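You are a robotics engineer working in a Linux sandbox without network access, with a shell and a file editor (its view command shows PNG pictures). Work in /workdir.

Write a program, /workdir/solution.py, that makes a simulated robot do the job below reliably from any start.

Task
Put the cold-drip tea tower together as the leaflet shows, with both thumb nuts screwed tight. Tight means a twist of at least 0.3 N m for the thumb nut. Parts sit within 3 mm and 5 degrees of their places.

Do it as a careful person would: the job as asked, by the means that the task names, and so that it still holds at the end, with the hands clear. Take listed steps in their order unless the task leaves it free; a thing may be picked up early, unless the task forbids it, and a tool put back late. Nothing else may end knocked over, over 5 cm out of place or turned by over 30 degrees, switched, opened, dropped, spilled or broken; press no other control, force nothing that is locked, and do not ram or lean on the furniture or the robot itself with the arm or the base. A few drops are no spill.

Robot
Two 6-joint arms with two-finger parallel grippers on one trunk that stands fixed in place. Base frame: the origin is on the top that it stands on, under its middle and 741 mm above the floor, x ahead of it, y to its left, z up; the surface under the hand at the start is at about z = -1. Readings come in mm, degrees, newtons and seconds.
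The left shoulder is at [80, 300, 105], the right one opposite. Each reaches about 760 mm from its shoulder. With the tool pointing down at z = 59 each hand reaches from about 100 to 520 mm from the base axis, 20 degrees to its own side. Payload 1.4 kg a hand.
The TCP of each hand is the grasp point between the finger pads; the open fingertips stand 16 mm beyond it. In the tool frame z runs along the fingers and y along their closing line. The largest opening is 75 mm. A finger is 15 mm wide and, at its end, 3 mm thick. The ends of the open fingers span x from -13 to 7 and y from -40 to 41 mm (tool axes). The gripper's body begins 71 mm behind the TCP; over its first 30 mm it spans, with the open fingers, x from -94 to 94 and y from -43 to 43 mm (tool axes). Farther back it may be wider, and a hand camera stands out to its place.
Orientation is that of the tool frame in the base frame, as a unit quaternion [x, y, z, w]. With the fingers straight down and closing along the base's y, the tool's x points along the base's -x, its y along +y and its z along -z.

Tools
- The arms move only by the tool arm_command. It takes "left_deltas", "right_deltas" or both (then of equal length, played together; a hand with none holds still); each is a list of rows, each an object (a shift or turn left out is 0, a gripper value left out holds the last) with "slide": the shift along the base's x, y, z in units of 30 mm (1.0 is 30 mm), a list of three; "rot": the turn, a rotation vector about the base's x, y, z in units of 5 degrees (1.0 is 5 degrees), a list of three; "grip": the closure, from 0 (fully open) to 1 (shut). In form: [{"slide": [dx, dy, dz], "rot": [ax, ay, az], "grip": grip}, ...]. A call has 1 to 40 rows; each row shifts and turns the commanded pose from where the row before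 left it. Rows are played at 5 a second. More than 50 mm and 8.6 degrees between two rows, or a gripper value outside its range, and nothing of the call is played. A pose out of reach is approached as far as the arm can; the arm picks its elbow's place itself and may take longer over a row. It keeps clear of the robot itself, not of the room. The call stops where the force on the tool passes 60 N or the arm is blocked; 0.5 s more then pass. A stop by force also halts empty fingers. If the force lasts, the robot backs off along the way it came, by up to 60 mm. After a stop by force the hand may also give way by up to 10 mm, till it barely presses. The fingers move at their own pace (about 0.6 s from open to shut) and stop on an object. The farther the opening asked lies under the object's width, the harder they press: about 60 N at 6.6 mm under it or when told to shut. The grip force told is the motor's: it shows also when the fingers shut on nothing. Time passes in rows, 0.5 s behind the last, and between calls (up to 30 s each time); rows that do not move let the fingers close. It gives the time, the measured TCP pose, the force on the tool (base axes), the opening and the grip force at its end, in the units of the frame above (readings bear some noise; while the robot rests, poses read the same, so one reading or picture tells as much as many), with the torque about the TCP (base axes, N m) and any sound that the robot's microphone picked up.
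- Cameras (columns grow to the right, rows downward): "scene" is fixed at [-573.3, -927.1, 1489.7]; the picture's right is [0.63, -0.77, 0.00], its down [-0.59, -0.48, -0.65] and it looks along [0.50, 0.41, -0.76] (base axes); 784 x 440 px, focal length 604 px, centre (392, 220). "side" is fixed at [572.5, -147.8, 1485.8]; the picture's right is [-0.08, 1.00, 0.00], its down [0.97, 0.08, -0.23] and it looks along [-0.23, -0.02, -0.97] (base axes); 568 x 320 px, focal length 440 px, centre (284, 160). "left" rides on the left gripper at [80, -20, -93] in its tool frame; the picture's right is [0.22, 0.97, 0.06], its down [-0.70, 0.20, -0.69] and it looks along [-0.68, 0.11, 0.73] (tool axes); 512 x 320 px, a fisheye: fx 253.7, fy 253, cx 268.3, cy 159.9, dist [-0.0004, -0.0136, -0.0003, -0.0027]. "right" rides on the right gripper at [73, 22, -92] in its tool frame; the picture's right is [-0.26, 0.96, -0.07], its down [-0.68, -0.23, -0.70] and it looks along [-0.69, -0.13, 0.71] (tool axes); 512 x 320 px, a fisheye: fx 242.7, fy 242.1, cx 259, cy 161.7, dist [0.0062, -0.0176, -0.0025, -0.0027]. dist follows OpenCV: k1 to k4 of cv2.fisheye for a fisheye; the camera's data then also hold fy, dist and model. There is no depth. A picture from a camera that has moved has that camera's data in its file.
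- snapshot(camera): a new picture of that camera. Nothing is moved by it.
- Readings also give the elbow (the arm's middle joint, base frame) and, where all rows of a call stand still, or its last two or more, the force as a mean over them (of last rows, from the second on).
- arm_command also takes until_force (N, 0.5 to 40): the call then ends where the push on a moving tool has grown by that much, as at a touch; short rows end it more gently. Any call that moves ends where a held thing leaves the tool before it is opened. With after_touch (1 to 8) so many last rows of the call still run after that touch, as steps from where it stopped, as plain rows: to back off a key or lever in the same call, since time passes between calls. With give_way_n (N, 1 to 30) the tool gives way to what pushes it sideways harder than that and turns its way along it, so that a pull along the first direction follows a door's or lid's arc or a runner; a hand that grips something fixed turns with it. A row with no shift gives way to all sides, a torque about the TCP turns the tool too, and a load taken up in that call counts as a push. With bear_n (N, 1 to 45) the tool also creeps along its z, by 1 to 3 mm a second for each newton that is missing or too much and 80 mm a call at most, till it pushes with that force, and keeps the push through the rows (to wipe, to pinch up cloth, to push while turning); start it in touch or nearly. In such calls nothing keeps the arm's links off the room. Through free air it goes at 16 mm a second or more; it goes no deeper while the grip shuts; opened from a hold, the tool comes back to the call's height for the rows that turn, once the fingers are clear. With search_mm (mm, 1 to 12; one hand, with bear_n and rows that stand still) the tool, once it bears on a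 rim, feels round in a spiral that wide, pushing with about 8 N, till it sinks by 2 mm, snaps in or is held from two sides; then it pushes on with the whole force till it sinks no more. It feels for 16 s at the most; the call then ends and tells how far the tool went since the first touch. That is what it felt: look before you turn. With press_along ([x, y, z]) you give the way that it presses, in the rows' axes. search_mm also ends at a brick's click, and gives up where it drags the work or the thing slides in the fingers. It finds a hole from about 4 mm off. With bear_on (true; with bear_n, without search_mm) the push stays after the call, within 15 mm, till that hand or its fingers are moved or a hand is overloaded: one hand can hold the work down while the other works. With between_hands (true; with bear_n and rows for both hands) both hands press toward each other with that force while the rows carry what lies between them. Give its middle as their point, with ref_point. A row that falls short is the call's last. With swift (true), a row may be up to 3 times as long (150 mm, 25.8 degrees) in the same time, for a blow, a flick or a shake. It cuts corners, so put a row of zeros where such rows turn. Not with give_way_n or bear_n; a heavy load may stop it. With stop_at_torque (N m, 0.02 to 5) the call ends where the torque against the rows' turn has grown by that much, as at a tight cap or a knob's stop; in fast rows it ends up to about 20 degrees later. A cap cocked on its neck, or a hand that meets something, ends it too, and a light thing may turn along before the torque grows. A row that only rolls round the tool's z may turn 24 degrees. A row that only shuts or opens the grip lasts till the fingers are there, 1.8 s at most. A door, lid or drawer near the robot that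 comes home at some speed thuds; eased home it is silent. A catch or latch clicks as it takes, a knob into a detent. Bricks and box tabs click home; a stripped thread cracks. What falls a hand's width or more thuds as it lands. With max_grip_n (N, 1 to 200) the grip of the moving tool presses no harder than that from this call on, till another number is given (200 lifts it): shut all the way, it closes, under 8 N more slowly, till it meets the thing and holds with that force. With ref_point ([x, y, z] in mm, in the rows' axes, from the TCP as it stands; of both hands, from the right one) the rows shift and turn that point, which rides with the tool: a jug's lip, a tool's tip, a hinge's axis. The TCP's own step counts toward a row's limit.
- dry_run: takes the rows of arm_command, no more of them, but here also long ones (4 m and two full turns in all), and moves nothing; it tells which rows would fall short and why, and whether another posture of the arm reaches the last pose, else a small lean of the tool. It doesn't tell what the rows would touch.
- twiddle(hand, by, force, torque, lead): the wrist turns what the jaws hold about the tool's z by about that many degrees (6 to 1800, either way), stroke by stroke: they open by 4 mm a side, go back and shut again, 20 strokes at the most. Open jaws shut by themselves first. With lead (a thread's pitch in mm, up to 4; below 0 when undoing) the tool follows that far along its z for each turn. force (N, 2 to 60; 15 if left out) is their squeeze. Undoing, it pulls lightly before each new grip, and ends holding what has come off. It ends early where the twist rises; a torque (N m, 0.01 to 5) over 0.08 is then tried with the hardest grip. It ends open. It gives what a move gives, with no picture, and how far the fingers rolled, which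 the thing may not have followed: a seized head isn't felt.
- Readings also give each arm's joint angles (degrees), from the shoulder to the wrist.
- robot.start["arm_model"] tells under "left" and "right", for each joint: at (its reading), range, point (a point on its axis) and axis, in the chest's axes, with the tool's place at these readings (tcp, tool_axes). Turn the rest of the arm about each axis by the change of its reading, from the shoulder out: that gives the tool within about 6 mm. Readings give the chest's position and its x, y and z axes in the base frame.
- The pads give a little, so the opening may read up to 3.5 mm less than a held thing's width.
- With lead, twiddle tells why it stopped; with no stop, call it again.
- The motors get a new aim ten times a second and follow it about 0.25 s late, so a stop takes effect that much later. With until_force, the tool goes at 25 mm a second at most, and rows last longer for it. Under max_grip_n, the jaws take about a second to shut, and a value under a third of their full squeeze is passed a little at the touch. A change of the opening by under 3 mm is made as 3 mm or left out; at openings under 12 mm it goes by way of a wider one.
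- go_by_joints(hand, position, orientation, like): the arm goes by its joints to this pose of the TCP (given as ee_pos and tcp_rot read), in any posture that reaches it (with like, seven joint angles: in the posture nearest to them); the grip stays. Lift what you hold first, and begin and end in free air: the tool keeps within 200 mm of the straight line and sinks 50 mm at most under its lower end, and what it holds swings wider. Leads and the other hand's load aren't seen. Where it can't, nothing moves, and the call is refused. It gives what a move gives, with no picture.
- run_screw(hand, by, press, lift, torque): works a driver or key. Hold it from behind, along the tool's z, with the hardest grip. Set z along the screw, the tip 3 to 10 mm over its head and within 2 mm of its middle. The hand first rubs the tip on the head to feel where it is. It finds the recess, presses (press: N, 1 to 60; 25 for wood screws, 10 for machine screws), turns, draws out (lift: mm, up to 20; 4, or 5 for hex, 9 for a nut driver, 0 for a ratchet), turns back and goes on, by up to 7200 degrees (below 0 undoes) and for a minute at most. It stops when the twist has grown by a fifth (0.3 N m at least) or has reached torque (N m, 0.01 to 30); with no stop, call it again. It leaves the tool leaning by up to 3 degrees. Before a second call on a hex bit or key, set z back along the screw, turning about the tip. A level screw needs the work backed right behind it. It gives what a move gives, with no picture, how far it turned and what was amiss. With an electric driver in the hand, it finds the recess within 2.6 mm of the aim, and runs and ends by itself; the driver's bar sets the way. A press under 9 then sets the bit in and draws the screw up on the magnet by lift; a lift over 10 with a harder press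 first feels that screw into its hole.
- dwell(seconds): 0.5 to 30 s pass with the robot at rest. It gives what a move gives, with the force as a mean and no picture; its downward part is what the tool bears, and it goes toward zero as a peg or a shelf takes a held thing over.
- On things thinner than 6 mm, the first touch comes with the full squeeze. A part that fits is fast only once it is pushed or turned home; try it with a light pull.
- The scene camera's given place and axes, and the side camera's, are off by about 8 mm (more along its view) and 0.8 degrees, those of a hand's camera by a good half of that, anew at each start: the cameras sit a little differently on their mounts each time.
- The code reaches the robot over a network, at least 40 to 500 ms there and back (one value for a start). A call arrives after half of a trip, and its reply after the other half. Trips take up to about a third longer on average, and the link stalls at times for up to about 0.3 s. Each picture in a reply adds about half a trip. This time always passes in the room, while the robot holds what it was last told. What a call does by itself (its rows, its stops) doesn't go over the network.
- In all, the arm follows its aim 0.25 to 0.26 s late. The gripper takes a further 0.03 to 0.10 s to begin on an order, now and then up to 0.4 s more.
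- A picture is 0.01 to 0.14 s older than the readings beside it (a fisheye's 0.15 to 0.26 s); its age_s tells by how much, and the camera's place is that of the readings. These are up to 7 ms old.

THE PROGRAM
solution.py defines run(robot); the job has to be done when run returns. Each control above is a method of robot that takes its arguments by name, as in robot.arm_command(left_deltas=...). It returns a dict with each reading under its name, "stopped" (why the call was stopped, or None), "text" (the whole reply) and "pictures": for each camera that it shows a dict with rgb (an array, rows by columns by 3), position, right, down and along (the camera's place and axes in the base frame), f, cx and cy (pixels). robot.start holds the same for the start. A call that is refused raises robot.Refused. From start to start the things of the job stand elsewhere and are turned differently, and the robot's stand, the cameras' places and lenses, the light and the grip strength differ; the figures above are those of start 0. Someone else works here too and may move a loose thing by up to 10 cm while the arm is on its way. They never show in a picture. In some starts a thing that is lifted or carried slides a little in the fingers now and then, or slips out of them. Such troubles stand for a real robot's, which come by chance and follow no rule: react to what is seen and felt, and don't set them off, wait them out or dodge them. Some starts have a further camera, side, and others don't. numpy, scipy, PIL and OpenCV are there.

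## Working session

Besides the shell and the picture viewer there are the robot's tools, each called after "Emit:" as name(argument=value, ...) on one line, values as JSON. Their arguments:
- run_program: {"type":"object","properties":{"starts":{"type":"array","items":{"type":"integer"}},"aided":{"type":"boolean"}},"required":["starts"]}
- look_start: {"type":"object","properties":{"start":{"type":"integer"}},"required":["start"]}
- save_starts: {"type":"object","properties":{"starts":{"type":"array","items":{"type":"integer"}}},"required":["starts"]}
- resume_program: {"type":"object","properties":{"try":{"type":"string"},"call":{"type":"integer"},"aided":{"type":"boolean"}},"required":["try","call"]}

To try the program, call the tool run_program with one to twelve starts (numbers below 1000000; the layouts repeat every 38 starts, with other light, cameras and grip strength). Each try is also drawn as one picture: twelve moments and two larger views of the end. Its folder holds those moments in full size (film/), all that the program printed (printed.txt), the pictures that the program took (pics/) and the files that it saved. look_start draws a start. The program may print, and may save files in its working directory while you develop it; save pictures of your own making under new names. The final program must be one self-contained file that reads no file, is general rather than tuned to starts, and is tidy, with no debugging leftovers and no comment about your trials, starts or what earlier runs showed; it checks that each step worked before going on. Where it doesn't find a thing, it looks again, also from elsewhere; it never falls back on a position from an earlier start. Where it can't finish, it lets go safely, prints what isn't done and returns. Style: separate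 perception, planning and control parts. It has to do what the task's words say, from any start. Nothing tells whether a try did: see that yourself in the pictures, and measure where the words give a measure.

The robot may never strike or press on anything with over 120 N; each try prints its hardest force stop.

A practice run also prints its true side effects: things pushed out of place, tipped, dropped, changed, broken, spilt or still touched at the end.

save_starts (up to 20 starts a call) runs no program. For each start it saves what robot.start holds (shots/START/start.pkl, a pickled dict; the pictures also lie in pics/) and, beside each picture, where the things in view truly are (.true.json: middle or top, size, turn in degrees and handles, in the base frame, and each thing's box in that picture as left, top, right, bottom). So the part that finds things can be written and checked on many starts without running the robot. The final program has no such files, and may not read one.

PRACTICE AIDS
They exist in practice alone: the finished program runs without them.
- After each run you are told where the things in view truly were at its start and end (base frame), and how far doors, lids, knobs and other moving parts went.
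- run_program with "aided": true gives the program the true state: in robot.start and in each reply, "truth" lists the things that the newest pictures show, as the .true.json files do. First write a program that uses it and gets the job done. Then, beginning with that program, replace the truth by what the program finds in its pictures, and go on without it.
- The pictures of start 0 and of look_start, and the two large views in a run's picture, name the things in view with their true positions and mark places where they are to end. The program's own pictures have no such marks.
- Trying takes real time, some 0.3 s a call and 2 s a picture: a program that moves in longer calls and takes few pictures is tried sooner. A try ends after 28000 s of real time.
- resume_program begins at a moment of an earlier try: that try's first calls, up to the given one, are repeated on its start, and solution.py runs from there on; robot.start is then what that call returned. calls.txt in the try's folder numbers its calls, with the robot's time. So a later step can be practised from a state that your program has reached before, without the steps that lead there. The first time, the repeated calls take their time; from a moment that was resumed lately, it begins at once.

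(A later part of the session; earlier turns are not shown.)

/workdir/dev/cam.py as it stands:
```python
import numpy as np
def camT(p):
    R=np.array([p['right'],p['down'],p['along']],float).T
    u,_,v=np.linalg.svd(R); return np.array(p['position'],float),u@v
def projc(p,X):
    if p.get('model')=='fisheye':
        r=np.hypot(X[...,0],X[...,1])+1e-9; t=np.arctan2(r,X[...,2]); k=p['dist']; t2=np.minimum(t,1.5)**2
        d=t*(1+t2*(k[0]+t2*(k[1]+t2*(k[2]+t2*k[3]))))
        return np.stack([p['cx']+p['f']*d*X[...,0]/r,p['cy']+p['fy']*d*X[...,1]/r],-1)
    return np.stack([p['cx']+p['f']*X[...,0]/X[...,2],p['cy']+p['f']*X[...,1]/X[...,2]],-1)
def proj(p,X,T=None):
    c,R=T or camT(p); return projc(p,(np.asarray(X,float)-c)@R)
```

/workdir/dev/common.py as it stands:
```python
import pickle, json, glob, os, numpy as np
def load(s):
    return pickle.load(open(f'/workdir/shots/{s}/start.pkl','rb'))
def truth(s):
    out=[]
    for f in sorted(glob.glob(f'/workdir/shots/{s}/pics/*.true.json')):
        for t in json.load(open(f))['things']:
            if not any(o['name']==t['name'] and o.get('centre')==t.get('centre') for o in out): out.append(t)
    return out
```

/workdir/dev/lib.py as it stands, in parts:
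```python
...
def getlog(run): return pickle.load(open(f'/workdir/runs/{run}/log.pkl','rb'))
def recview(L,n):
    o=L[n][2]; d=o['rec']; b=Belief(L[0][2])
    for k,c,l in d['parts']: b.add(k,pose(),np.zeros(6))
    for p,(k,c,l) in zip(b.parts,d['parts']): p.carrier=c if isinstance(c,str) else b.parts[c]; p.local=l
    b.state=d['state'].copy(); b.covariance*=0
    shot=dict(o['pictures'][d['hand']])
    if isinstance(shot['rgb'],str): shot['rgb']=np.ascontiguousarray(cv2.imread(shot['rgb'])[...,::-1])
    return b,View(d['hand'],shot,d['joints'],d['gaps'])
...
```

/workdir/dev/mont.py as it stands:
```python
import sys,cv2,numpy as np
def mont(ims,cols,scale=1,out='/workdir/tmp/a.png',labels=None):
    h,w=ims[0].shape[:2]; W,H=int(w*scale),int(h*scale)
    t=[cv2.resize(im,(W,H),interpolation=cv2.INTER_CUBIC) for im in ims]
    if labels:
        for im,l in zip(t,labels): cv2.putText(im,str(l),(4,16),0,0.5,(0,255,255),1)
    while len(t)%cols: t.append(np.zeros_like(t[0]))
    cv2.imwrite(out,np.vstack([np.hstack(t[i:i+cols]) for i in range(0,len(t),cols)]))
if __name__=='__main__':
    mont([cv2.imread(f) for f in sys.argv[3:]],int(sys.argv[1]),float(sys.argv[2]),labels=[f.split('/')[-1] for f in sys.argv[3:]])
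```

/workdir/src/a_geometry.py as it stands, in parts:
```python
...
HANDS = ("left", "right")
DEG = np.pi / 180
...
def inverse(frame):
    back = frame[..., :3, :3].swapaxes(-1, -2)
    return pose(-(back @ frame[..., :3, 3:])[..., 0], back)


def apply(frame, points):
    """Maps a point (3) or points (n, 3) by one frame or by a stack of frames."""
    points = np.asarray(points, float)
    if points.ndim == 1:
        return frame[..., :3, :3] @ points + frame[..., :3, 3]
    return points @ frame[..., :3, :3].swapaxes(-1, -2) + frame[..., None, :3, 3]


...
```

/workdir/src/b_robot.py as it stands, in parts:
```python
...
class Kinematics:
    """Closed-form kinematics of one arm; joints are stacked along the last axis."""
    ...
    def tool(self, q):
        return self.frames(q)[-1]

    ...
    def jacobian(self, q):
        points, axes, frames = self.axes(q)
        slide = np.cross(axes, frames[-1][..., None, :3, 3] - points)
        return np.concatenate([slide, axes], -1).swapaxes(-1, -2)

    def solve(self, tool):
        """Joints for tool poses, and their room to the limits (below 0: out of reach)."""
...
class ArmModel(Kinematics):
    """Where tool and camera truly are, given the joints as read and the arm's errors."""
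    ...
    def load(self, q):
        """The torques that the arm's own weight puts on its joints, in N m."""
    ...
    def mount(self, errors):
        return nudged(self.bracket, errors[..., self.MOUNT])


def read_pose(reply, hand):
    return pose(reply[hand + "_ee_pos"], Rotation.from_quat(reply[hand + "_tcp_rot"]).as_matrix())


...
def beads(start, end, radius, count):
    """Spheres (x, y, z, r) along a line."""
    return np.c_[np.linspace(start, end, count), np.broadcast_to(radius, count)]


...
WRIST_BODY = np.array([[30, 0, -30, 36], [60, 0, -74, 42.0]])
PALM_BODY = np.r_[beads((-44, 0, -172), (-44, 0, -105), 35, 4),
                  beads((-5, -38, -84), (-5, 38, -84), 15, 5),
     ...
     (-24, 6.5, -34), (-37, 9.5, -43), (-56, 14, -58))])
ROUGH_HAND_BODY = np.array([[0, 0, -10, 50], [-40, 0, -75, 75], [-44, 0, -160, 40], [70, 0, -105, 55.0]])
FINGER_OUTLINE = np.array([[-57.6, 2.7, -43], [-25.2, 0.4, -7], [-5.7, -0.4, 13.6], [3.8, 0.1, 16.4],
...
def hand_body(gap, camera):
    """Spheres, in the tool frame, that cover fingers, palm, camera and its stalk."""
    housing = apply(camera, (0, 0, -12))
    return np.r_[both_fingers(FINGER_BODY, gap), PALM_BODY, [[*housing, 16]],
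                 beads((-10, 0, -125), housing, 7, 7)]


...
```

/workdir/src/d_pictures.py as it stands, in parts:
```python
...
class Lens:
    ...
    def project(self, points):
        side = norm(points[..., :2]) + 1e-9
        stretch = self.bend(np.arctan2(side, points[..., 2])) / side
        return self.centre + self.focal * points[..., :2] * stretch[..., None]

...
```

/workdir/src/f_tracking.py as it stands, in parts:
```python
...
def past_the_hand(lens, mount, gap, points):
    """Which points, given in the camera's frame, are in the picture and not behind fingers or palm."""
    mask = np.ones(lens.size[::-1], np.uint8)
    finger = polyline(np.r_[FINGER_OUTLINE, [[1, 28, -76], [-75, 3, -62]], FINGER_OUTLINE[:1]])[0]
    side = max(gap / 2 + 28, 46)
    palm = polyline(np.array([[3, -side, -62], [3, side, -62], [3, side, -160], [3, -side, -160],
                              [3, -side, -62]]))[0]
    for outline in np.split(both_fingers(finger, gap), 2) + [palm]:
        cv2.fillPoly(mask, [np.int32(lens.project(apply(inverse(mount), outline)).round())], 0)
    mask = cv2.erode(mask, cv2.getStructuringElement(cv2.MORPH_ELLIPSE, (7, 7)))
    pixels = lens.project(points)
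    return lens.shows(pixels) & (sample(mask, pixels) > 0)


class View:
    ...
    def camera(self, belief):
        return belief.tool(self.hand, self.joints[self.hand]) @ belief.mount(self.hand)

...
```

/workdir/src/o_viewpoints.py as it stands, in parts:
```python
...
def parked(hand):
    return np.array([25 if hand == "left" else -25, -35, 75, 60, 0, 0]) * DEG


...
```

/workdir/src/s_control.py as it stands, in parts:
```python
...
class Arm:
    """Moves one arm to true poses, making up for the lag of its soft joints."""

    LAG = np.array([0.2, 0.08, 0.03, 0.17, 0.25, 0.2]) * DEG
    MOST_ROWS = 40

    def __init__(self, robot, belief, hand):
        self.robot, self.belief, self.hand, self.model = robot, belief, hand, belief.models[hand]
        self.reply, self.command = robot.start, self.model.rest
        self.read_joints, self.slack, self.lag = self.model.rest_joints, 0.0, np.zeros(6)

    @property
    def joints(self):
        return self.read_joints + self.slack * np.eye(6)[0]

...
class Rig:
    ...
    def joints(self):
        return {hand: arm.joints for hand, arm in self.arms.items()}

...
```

```bash
cd /workdir/dev; cat > hv.py <<'E'
from lib import *
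L=getlog('019_start13'); ims=[]
for n in range(54,len(L)):
    if 'rec' not in L[n][2]: continue
    b,v=recview(L,n); F=inverse(v.camera(b))@b.tool('left',v.joints['left']); eye=inverse(F)[:3,3]; c=np.array([-44,0,-62.]); ax=np.abs(eye-c).argmax(); print(n,eye.round(),v.gaps['left'])
    u,w=[i for i in range(3) if i!=ax]; k=3; A,B=np.meshgrid(np.arange(-85,85,1/k),np.arange(85,-85,-1/k)); P=c+A[...,None]*np.eye(3)[u]+B[...,None]*np.eye(3)[w]
    im=cv2.remap(np.clip(255*(v.picture.rgb[...,::-1]/160.)**.6,0,255).astype(np.uint8),v.lens.project(apply(F,P.reshape(-1,3))).reshape(A.shape+(2,)).astype(np.float32),None,cv2.INTER_CUBIC)
    if len(sys.argv)>1:
      for s in hand_body(v.gaps['left'],b.mount('left')):
        t=(c[ax]-eye[ax])/(s[ax]-eye[ax]); p=eye+t*(s[:3]-eye)-c; cv2.circle(im,(int((p[u]+85)*k),int((85-p[w])*k)),int(s[3]*t*k),(255,0,255))
    for g in range(-140,100,20):
        cv2.putText(im,str(g),(int((g-c[u]+85)*k)-10,500),0,.35,(0,255,255)); cv2.putText(im,str(g),(2,int((85-g+c[w])*k)+3),0,.35,(0,255,255))
        for g2 in range(-140,100,20): cv2.circle(im,(int((g-c[u]+85)*k),int((85-g2+c[w])*k)),1,(0,255,255),-1)
    ims.append(im)
mont(ims,3)
E
python hv.py
```

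```text
59 [-10. 244. -55.] 20.1
64 [ -35. -268.  -89.] 20.1
69 [-303.    8.  -88.] 20.1
75 [-31.  15. 233.] 20.1
79 [-32.  15. 233.] 75.1
85 [-302.    8.  -90.] 75.1
```

View /workdir/tmp/a.png

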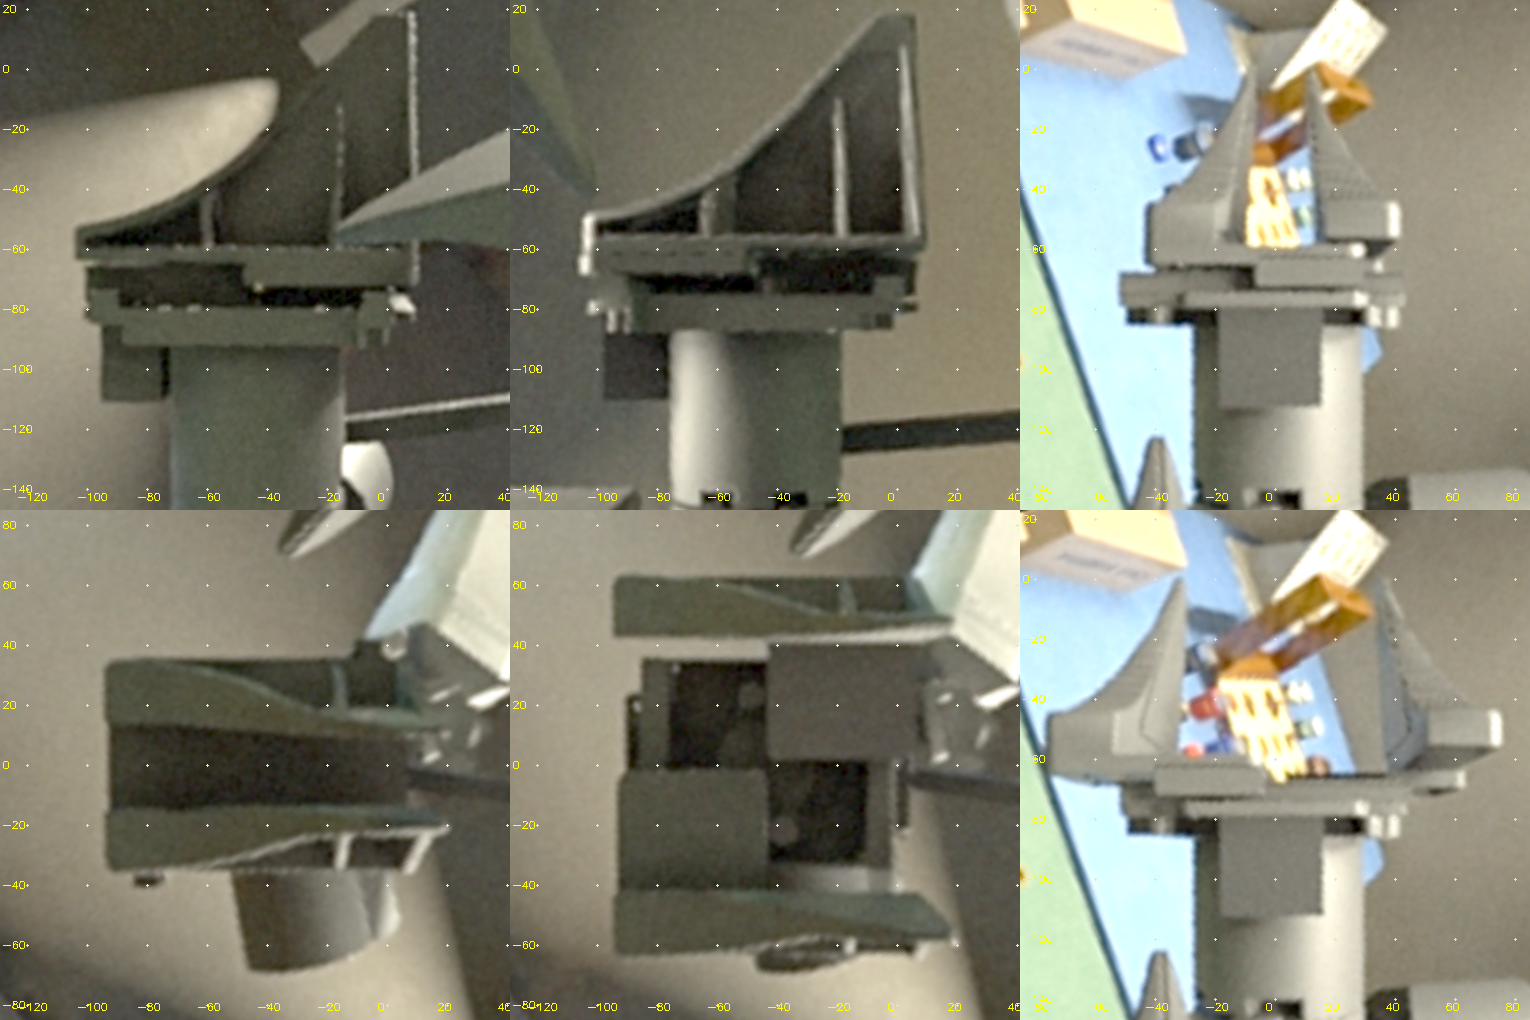

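```bash
cd /workdir/dev; python - <<'E'
from lib import *
np.set_printoptions(precision=2,suppress=True,linewidth=200,floatmode='fixed',sign=' ')
for st in (3,7,12,13,14):
    L=getlog('017_start%d'%st)
    for h in HANDS:
        K=ArmModel(h,L[0][2]); A=[];Y=[];JJ=[]
        for n,k,o in L:
            if o.get('stopped'): break
            if h+'_deltas' in k and len(k[h+'_deltas'])>3:
                held=o[h+'_gripper_force']>5
                if held and 'until_force' in k: continue
                q,room=K.solve(read_pose(o,h)); c=K.solve(o['cmd'])[0]
                if room<.1: continue
                J=K.jacobian(q); A.append(np.c_[np.linalg.inv(J)*[1,1,1,DEG,DEG,DEG]/DEG,np.diag(o['lag']/Arm.LAG),np.diag(K.load(q))[:,1:5]]); Y.append((c-q)/DEG); JJ.append(J)
        A=np.array(A);Y=np.array(Y); x=np.linalg.lstsq(A.reshape(-1,16),Y.ravel(),rcond=None)[0]; r=Y-A@x; d=(np.array(JJ)@r[...,None])[:,:3,0]*DEG
        print(st,h[0],len(Y),'off',x[:6],'lag',x[6:12],'sag',x[12:],'res',d.std(0))
E
```

```text
3 l 44 off [-0.06  0.85  0.38  0.01  0.02  0.04] lag [ 0.07  0.10  0.15  0.18  0.27  0.35] sag [-0.00  0.01 -0.21 -0.26] res [ 0.82  0.89  0.99]
3 r 32 off [ 0.42  0.57  0.16  0.06  0.05  0.05] lag [ 0.06  0.13  0.06  0.14  0.20  0.28] sag [-0.01 -0.01 -0.08 -0.68] res [ 1.01  0.88  1.64]
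7 l 19 off [-0.32  0.16  0.39  0.01 -0.01  0.10] lag [ 0.01 -0.01  0.12  0.23  0.36  0.39] sag [ 0.03 -0.01 -0.18  0.16] res [ 0.68  0.49  0.99]
7 r 50 off [-0.61  0.54 -0.74 -0.00  0.04  0.03] lag [ 0.05  0.12  0.15  0.27  0.29  0.26] sag [ 0.00 -0.03 -0.07 -0.36] res [ 0.77  0.64  1.18]
12 l 34 off [ 0.11  0.44  0.93 -0.01 -0.05  0.08] lag [-0.06  0.17  0.09  0.21  0.29  0.30] sag [ 0.00  0.00 -0.15 -0.11] res [ 0.77  0.81  1.02]
12 r 18 off [-0.18  0.67  0.00  0.01 -0.03  0.00] lag [ 0.05  0.14  0.02  0.23  0.29  0.17] sag [-0.01 -0.02  0.01 -0.82] res [ 0.73  0.58  1.29]
13 l 54 off [ 0.19 -1.04 -0.39  0.01 -0.01 -0.06] lag [ 0.02  0.10  0.13  0.29  0.22  0.23] sag [-0.00 -0.01 -0.14 -0.37] res [ 0.73  0.80  1.07]
13 r 47 off [ 0.21  1.32  0.91 -0.10  0.06  0.11] lag [ 0.02  0.10  0.11  0.19  0.19  0.22] sag [ 0.01  0.01 -0.26 -0.50] res [ 0.80  0.95  1.36]
14 l 90 off [-0.49 -0.15 -1.12  0.01  0.06 -0.01] lag [ 0.07  0.18  0.09  0.30  0.25  0.26] sag [-0.01  0.00 -0.23 -0.09] res [ 1.13  1.06  1.27]
14 r 11 off [-0.70  0.10  0.23  0.03 -0.01 -0.17] lag [ 0.07  0.07  0.11 -0.02  0.25  0.41] sag [ 0.02 -0.01 -0.09 -0.46] res [ 0.67  1.02  1.48]
```

```bash
cd /workdir && python - <<'E'
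s=open('src/b_robot.py').read()
a=s.index('PALM_BODY ='); b=s.index('ROUGH_HAND_BODY =')
s=s[:a]+'''PALM_BODY = np.concatenate([beads((-44, 0, -172), (-44, 0, -105), 35, 4), [[-82, 0, -98, 20]]]
                           + [beads((-5, y, -77), (-83, y, -77), 15, 5) for y in (-33, -11, 11, 33)])
FINGER_BODY = np.concatenate(
    [beads((6 - r, r, z), (far, r, z), r, 3) for z, r, far in
     ((15, 1.5, -3), (10, 2, -7), (4, 2.5, -12), (-4, 3.2, -19), (-13, 4.2, -26), (-24, 6.5, -34), (-37, 9.5, -44))]
    + [beads((-2, y, -55), (-87, y, -57), 9, 6) for y in (9, 20)] + [[[-62, 13, -48, 10]]])
'''+s[b:]
open('src/b_robot.py','w').write(s)
s=open('src/s_control.py').read().replace('[0.2, 0.08, 0.03, 0.17, 0.25, 0.2]','[0.1, 0.1, 0.08, 0.2, 0.25, 0.25]'); open('src/s_control.py','w').write(s)
s=open('src/f_tracking.py').read().replace('[[1, 28, -76], [-75, 3, -62]]','[[1, 28, -76], [-94, 3, -62], [-94, 3, -50]]'); open('src/f_tracking.py','w').write(s)
s=open('src/o_viewpoints.py').read().replace('[25 if hand == "left" else -25, -35, 75, 60, 0, 0]','[50 if hand == "left" else -50, -22, 70, 55, 0, 0]'); open('src/o_viewpoints.py','w').write(s)
E
cd dev; python -c "
from lib import *
K=Kinematics('left'); print(K.tool(parked('left'))[:3,3],K.solve(K.tool(parked('left'))))"; python mont.py 3 1 $(ls ../runs/017_start3/rgb/*.png | sed -n '1p;3p;6p;7p;11p;16p') $(ls ../runs/017_start16/rgb/*.png | sed -n '1p;6p;7p;11p;16p;17p')
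```

```text
[244.65 520.06 461.37] (array([ 0.87, -0.38,  1.22,  0.96, -0.  , -0.  ]), np.float64(0.3256494499635532))
```

View /workdir/tmp/a.png

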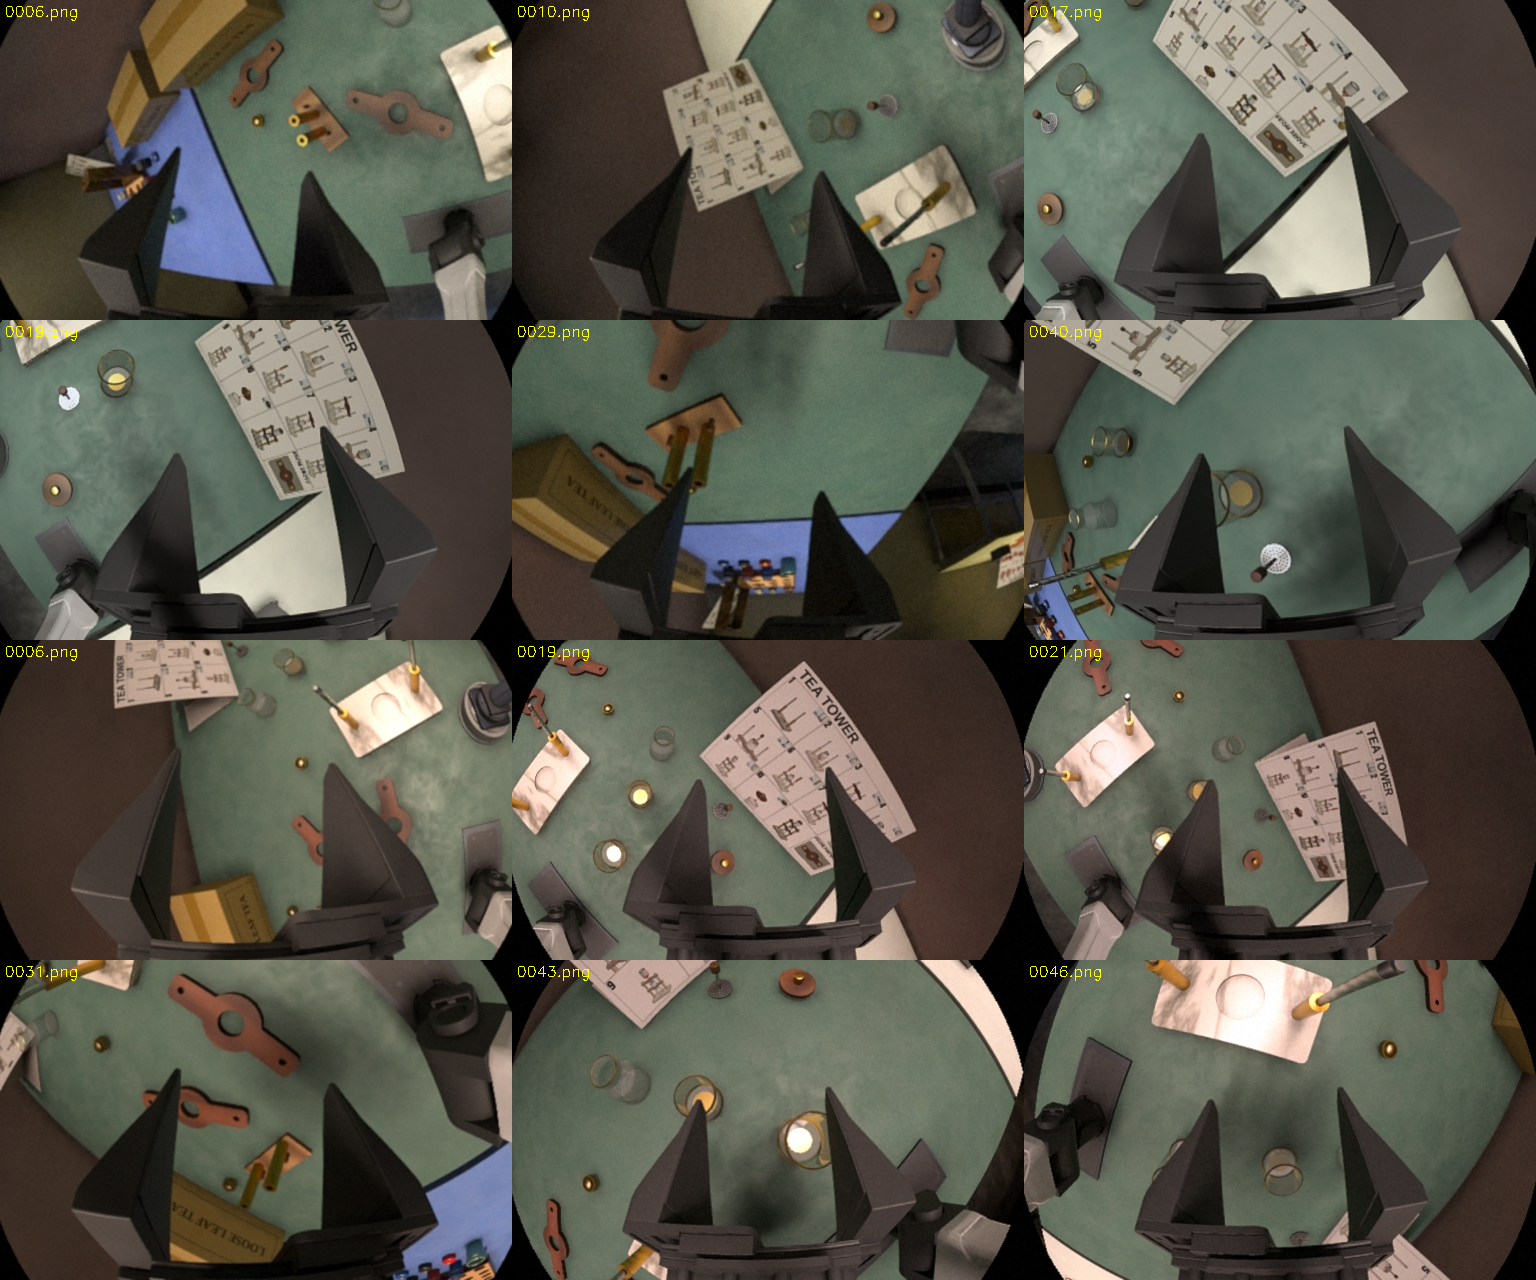

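```bash
cd /workdir; wc -l src/*.py dev/*.py; cat src/a_geometry.py src/b_robot.py
```

```text
   126 src/a_geometry.py
   183 src/b_robot.py
   245 src/c_kit.py
   106 src/d_pictures.py
   117 src/e_belief.py
   241 src/f_tracking.py
    31 src/h_terrain.py
   152 src/m_paths.py
   120 src/n_plans.py
    44 src/o_viewpoints.py
   160 src/s_control.py
    91 src/t_job.py
    26 dev/aid.py
    58 dev/ba0.py
    12 dev/cam.py
     8 dev/cl.py
     9 dev/common.py
    25 dev/crops.py
    32 dev/e1.py
    20 dev/e2.py
    10 dev/e3.py
    16 dev/e4.py
    16 dev/e5.py
    14 dev/e6.py
    12 dev/e7.py
    34 dev/err0.py
     6 dev/err1.py
    12 dev/err2.py
    17 dev/fg0.py
    16 dev/fg1.py
    21 dev/fg2.py
    79 dev/fit0.py
    18 dev/fr0.py
     4 dev/fr1.py
     7 dev/fr2.py
    38 dev/fs.py
    14 dev/fs2.py
    89 dev/h3.py
    23 dev/harness.py
    57 dev/harness2.py
    15 dev/hv.py
    34 dev/kin.py
    31 dev/lib.py
    10 dev/mont.py
    10 dev/mv.py
    13 dev/p1.py
    26 dev/p2.py
    16 dev/p3.py
     8 dev/p4.py
     5 dev/pr.py
    13 dev/re0.py
    13 dev/st.py
     6 dev/st2.py
     8 dev/st3.py
    17 dev/t1.py
  2534 total
"""Assembles the cold-drip tea tower with two arms.

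Units are mm, radians and newtons.  Poses are 4x4 matrices in the base frame.
The file has these parts: geometry, models (robot and kit), perception,
planning, control, and the job itself.
"""
import collections
import copy
import functools
import itertools
import time

import cv2
import numpy as np
from scipy import ndimage
from scipy.spatial.transform import Rotation

HANDS = ("left", "right")
DEG = np.pi / 180
EX, EY, EZ = np.eye(3)


class Trouble(Exception):
    """A step could not be done or did not work."""


def other_hand(hand):
    return HANDS[1 - HANDS.index(hand)]


# =============================================================================
# Geometry
# =============================================================================

def norm(v):
    return np.sqrt(np.einsum("...i,...i", v, v))


def unit(v):
    v = np.asarray(v, float)
    return v / (norm(v)[..., None] + 1e-12)


def wrap(angle, period=2 * np.pi):
    return (angle + period / 2) % period - period / 2


def corner_distance(a, b):
    """The signed distance to a corner, from those to its two faces."""
    return np.hypot(np.maximum(a, 0), np.maximum(b, 0)) + np.minimum(np.maximum(a, b), 0)


def turn(vector):
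    """Rotation matrices of rotation vectors."""
    v = np.asarray(vector, float)
    angle = norm(v)[..., None, None] + 1e-12
    k = np.zeros(v.shape[:-1] + (3, 3))
    k[..., 2, 1], k[..., 0, 2], k[..., 1, 0] = v[..., 0], v[..., 1], v[..., 2]
    k = (k - k.swapaxes(-1, -2)) / angle
    return np.eye(3) + np.sin(angle) * k + (1 - np.cos(angle)) * (k @ k)


def turn_about(axis, angle):
    return turn(np.multiply.outer(angle, axis))


def turn_vector(rotation):
    return Rotation.from_matrix(rotation).as_rotvec()


def pose(position=(0, 0, 0), rotation=np.eye(3)):
    position, rotation = np.asarray(position, float), np.asarray(rotation)
    shape = np.broadcast_shapes(position.shape[:-1], rotation.shape[:-2])
    out = np.zeros(shape + (4, 4))
    out[..., :3, :3], out[..., :3, 3], out[..., 3, 3] = rotation, position, 1
    return out


def upright(position, yaw=0.0):
    return pose(position, turn_about(EZ, yaw))


def inverse(frame):
    back = frame[..., :3, :3].swapaxes(-1, -2)
    return pose(-(back @ frame[..., :3, 3:])[..., 0], back)


def apply(frame, points):
    """Maps a point (3) or points (n, 3) by one frame or by a stack of frames."""
    points = np.asarray(points, float)
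    if points.ndim == 1:
        return frame[..., :3, :3] @ points + frame[..., :3, 3]
    return points @ frame[..., :3, :3].swapaxes(-1, -2) + frame[..., None, :3, 3]


def shifted(frame, shift):
    return pose(frame[..., :3, 3] + shift, frame[..., :3, :3])


def nudged(frame, step):
    """The frame shifted by step[:3] and turned by step[3:] about its own origin."""
    return pose(frame[..., :3, 3] + step[..., :3], turn(step[..., 3:]) @ frame[..., :3, :3])


def step_between(start, end):
    """The step for which nudged(start, step) is end."""
    return np.r_[end[:3, 3] - start[:3, 3], turn_vector(end[:3, :3] @ start[:3, :3].T)]


def swung(frame, pivot, vector):
    """The frame turned by a rotation vector about a point."""
    return pose(pivot, turn(vector)) @ shifted(frame, -np.asarray(pivot))


def yaw_of(frame):
    return np.arctan2(frame[1, 0], frame[0, 0])


def lean_of(frame):
    return np.arccos(np.clip(frame[2, 2], -1, 1))


def tool_rotation(heading, tilt, roll=0.0):
    """Fingers pointing down, then tilted up towards a heading; they close level at roll 0."""
    down = np.diag([-1.0, 1.0, -1.0])
    return turn_about(EZ, heading) @ turn_about(-EY, tilt) @ down @ turn_about(EZ, roll)


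# =============================================================================
# Model of the robot
# =============================================================================

class Kinematics:
    """Closed-form kinematics of one arm; joints are stacked along the last axis."""

    SHOULDER = np.array([20.0, 0.0, 105.0])
    UPPER_ARM = np.array([0.0, 0.0, 264.0])
    FOREARM = np.array([245.0, 0.0, 60.0])
    WRIST = np.array([0.0, 0.0, -74.0])
    TOOL = np.array([44.0, 0.0, 166.3])
    FLIP = np.diag([-1.0, 1.0, -1.0])
    LOW = np.array([-146, -86, 4, -87, -80, -116]) * DEG
    HIGH = np.array([146, 116, 172, 87, 80, 116]) * DEG

    def __init__(self, hand):
        self.foot = np.array([60.0, 300.0 if hand == "left" else -300.0, 0.0])

    def frames(self, q):
        """Frames of upper arm, forearm, wrist, hand motor and tool."""
        q = np.moveaxis(np.asarray(q, float), -1, 0)
        swivel = turn_about(EZ, q[0])
        upper = swivel @ turn_about(EY, q[1])
        fore = swivel @ turn_about(EY, q[1] + q[2] - np.pi / 2)
        wrist = swivel @ turn_about(EY, q[1] + q[2] + q[3] - np.pi)
        motor = wrist @ turn_about(-EX, q[4])
        tool = motor @ turn_about(-EZ, q[5]) @ self.FLIP
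        shoulder = self.foot + swivel @ self.SHOULDER
        elbow = shoulder + upper @ self.UPPER_ARM
        hinge = elbow + fore @ self.FOREARM
        centre = hinge + wrist @ self.WRIST
        return (pose(shoulder, upper), pose(elbow, fore), pose(hinge, wrist),
                pose(centre, motor), pose(centre + tool @ self.TOOL, tool))

    def tool(self, q):
        return self.frames(q)[-1]

    def axes(self, q):
        """A point on each joint's axis, the axes, and the links' frames."""
        upper, fore, wrist, motor, tool = frames = self.frames(q)
        zero = 0 * tool[..., :3, 3]
        points = [self.foot + zero] + [f[..., :3, 3] for f in (upper, fore, wrist, motor, motor)]
        axes = [EZ + zero] + 3 * [upper[..., :3, 1]] + [-wrist[..., :3, 0], tool[..., :3, 2]]
        return np.stack(points, -2), np.stack(axes, -2), frames

    def jacobian(self, q):
        points, axes, frames = self.axes(q)
        slide = np.cross(axes, frames[-1][..., None, :3, 3] - points)
        return np.concatenate([slide, axes], -1).swapaxes(-1, -2)

    def solve(self, tool):
        """Joints for tool poses, and their room to the limits (below 0: out of reach)."""
        rotation = tool[..., :3, :3]
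        centre = tool[..., :3, 3] - rotation @ self.TOOL - self.foot
        swivel = np.arctan2(centre[..., 1], centre[..., 0])
        m = turn_about(EZ, -swivel) @ rotation @ self.FLIP
        pitch = np.arctan2(m[..., 0, 2], m[..., 2, 2])
        side = np.arcsin(np.clip(m[..., 1, 2], -1, 1))
        roll = -np.arctan2(m[..., 1, 0], m[..., 1, 1])
        radius = np.hypot(centre[..., 0], centre[..., 1])
        out = radius - self.SHOULDER[0] - self.WRIST[2] * np.sin(pitch)
        up = centre[..., 2] - self.SHOULDER[2] - self.WRIST[2] * np.cos(pitch)
        a, b = norm(self.UPPER_ARM), norm(self.FOREARM)
        cosine = (out ** 2 + up ** 2 - a * a - b * b) / (2 * a * b)
        bend = np.arccos(np.clip(cosine, -1, 1))
        lift = np.arctan2(out, up) - np.arctan2(b * np.sin(bend), a + b * np.cos(bend))
        elbow = bend + np.arctan2(self.FOREARM[2], self.FOREARM[0])
        q = np.stack([swivel, lift, elbow, wrap(pitch + np.pi - lift - elbow), side, roll], -1)
        room = np.minimum(q - self.LOW, self.HIGH - q).min(-1)
        room = np.minimum(room, (bend - 12 * DEG) / 2 - np.maximum(cosine - 1, 0))
        return q, np.minimum(room, (radius - 70) / 200)


class ArmModel(Kinematics):
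    """Where tool and camera truly are, given the joints as read and the arm's errors."""

    OFFSET, FLEX, STAND, MOUNT, DRIFT = (slice(i, i + 6) for i in range(0, 30, 6))
    USUAL = np.r_[np.zeros(6), np.array([0, 0.05, 0.05, 0.36, 0.38, 0]) * DEG,
                  0, 0, 0, 0, -0.95 * DEG, 0, np.zeros(12)]
    SPREAD = np.r_[np.array([0.6, 0.6, 0.7, 2.2, 1.8, 1.8]) * DEG,
                   np.array([0, 0.015, 0.03, 0.06, 0.12, 0]) * DEG,
                   3, 3, 3, np.array([0.15, 0.35, 0.05]) * DEG,
                   6, 3, 6, np.array([0.3, 0.3, 0.2]) * DEG,
                   np.array([0.07, 0.05, 0.05, 0.09, 0.1, 0.1]) * DEG]
    PLAY = np.array([0.12, 0, 0, 0.11, 0.13, 0.03]) * DEG
    MASSES = [(1.47, (0, 0, 130)), (0.98, (122, 0, 54)), (0.47, (54, 0, -60)),
              (0.40, (0, 0, -5)), (0.65, (-35, 0, -95))]

    def __init__(self, hand, start):
        super().__init__(hand)
        self.rest = read_pose(start, hand)
        self.rest_joints = self.solve(self.rest)[0]
        self.rest_load = self.load(self.rest_joints)
        self.bracket = inverse(self.rest) @ camera_pose(start["pictures"][hand])

    def load(self, q):
        """The torques that the arm's own weight puts on its joints, in N m."""
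        points, axes, frames = self.axes(q)
        torque = np.zeros(np.shape(q))
        for i, ((mass, centre), frame) in enumerate(zip(self.MASSES, frames)):
            lever = apply(frame, centre)[..., None, :] - points
            twist = lever[..., 0] * axes[..., 1] - lever[..., 1] * axes[..., 0]
            torque[..., :i + 2] += 0.00981 * mass * twist[..., :i + 2]
        return torque

    def bend(self, load, errors):
        return errors[..., self.OFFSET] + errors[..., self.FLEX] * load + self.PLAY * np.tanh(load / 0.05)

    def stand(self, errors):
        """The arm's own frame, which is set so that the TCP reads about true at rest."""
        tip = self.tool(self.rest_joints + self.bend(self.rest_load, errors))[..., :3, 3]
        return nudged(pose(self.rest[:3, 3]), errors[..., self.STAND]) @ pose(-tip)

    def true_frames(self, q, errors):
        stand = self.stand(errors)
        bent = q + self.bend(self.load(q), errors) + errors[..., self.DRIFT]
        return [stand @ frame for frame in self.frames(bent)]

    def joints_for(self, tool, errors):
        """The joints to be read when the tool truly is at a pose, and their room."""
        bent, room = self.solve(inverse(self.stand(errors)) @ tool)
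        q = bent - self.bend(self.load(bent - errors[self.OFFSET]), errors) - errors[self.DRIFT]
        return q, np.minimum(room, self.solve(self.tool(q))[1])

    def mount(self, errors):
        return nudged(self.bracket, errors[..., self.MOUNT])


def read_pose(reply, hand):
    return pose(reply[hand + "_ee_pos"], Rotation.from_quat(reply[hand + "_tcp_rot"]).as_matrix())


def camera_pose(picture):
    axes = np.array([picture["right"], picture["down"], picture["along"]], float).T
    return pose(picture["position"], Rotation.from_matrix(axes).as_matrix())


def beads(start, end, radius, count):
    """Spheres (x, y, z, r) along a line."""
    return np.c_[np.linspace(start, end, count), np.broadcast_to(radius, count)]


TRUNK_BODY = np.r_[beads((0, 0, 0), (0, 0, 60), 70, 2), beads((0, 0, 120), (0, 0, 760), 38, 17)]
UPPER_ARM_BODY = beads((0, 0, 10), (0, 0, 264), [52, 42, 36, 36, 36, 42, 52], 7)
FOREARM_BODY = beads((20, 0, 50), (245, 0, 60), [48, 36, 33, 33, 33, 33, 36, 44], 8)
WRIST_BODY = np.array([[30, 0, -30, 36], [60, 0, -74, 42.0]])
PALM_BODY = np.concatenate([beads((-44, 0, -172), (-44, 0, -105), 35, 4), [[-82, 0, -98, 20]]]
                           + [beads((-5, y, -77), (-83, y, -77), 15, 5) for y in (-33, -11, 11, 33)])
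FINGER_BODY = np.concatenate(
    [beads((6 - r, r, z), (far, r, z), r, 3) for z, r, far in
     ((15, 1.5, -3), (10, 2, -7), (4, 2.5, -12), (-4, 3.2, -19), (-13, 4.2, -26), (-24, 6.5, -34), (-37, 9.5, -44))]
    + [beads((-2, y, -55), (-87, y, -57), 9, 6) for y in (9, 20)] + [[[-62, 13, -48, 10]]])
ROUGH_HAND_BODY = np.array([[0, 0, -10, 50], [-40, 0, -75, 75], [-44, 0, -160, 40], [70, 0, -105, 55.0]])
FINGER_OUTLINE = np.array([[-57.6, 2.7, -43], [-25.2, 0.4, -7], [-5.7, -0.4, 13.6], [3.8, 0.1, 16.4],
                           [6, 2.6, 16.7], [6.3, 7.6, -12.3], [6.1, 25, -53.5], [1.4, 27.1, -61.7]])
PAD = np.array([-2.0, 0.0, 6.0])


def both_fingers(rows, gap):
    """Points or spheres of one finger, repeated for the two fingers at an opening."""
    one, other = rows.copy(), rows.copy()
    one[:, 1], other[:, 1] = rows[:, 1] + gap / 2, -rows[:, 1] - gap / 2
    return np.r_[one, other]


def hand_body(gap, camera):
    """Spheres, in the tool frame, that cover fingers, palm, camera and its stalk."""
    housing = apply(camera, (0, 0, -12))
    return np.r_[both_fingers(FINGER_BODY, gap), PALM_BODY, [[*housing, 16]],
                 beads((-10, 0, -125), housing, 7, 7)]


def moved(frame, spheres):
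    centres = apply(frame, spheres[:, :3])
    return np.concatenate([centres, np.broadcast_to(spheres[:, 3:], centres.shape[:-1] + (1,))], -1)


def arm_body(frames):
    links = UPPER_ARM_BODY, FOREARM_BODY, WRIST_BODY
    return np.concatenate([moved(frame, link) for frame, link in zip(frames, links)], -2)
```

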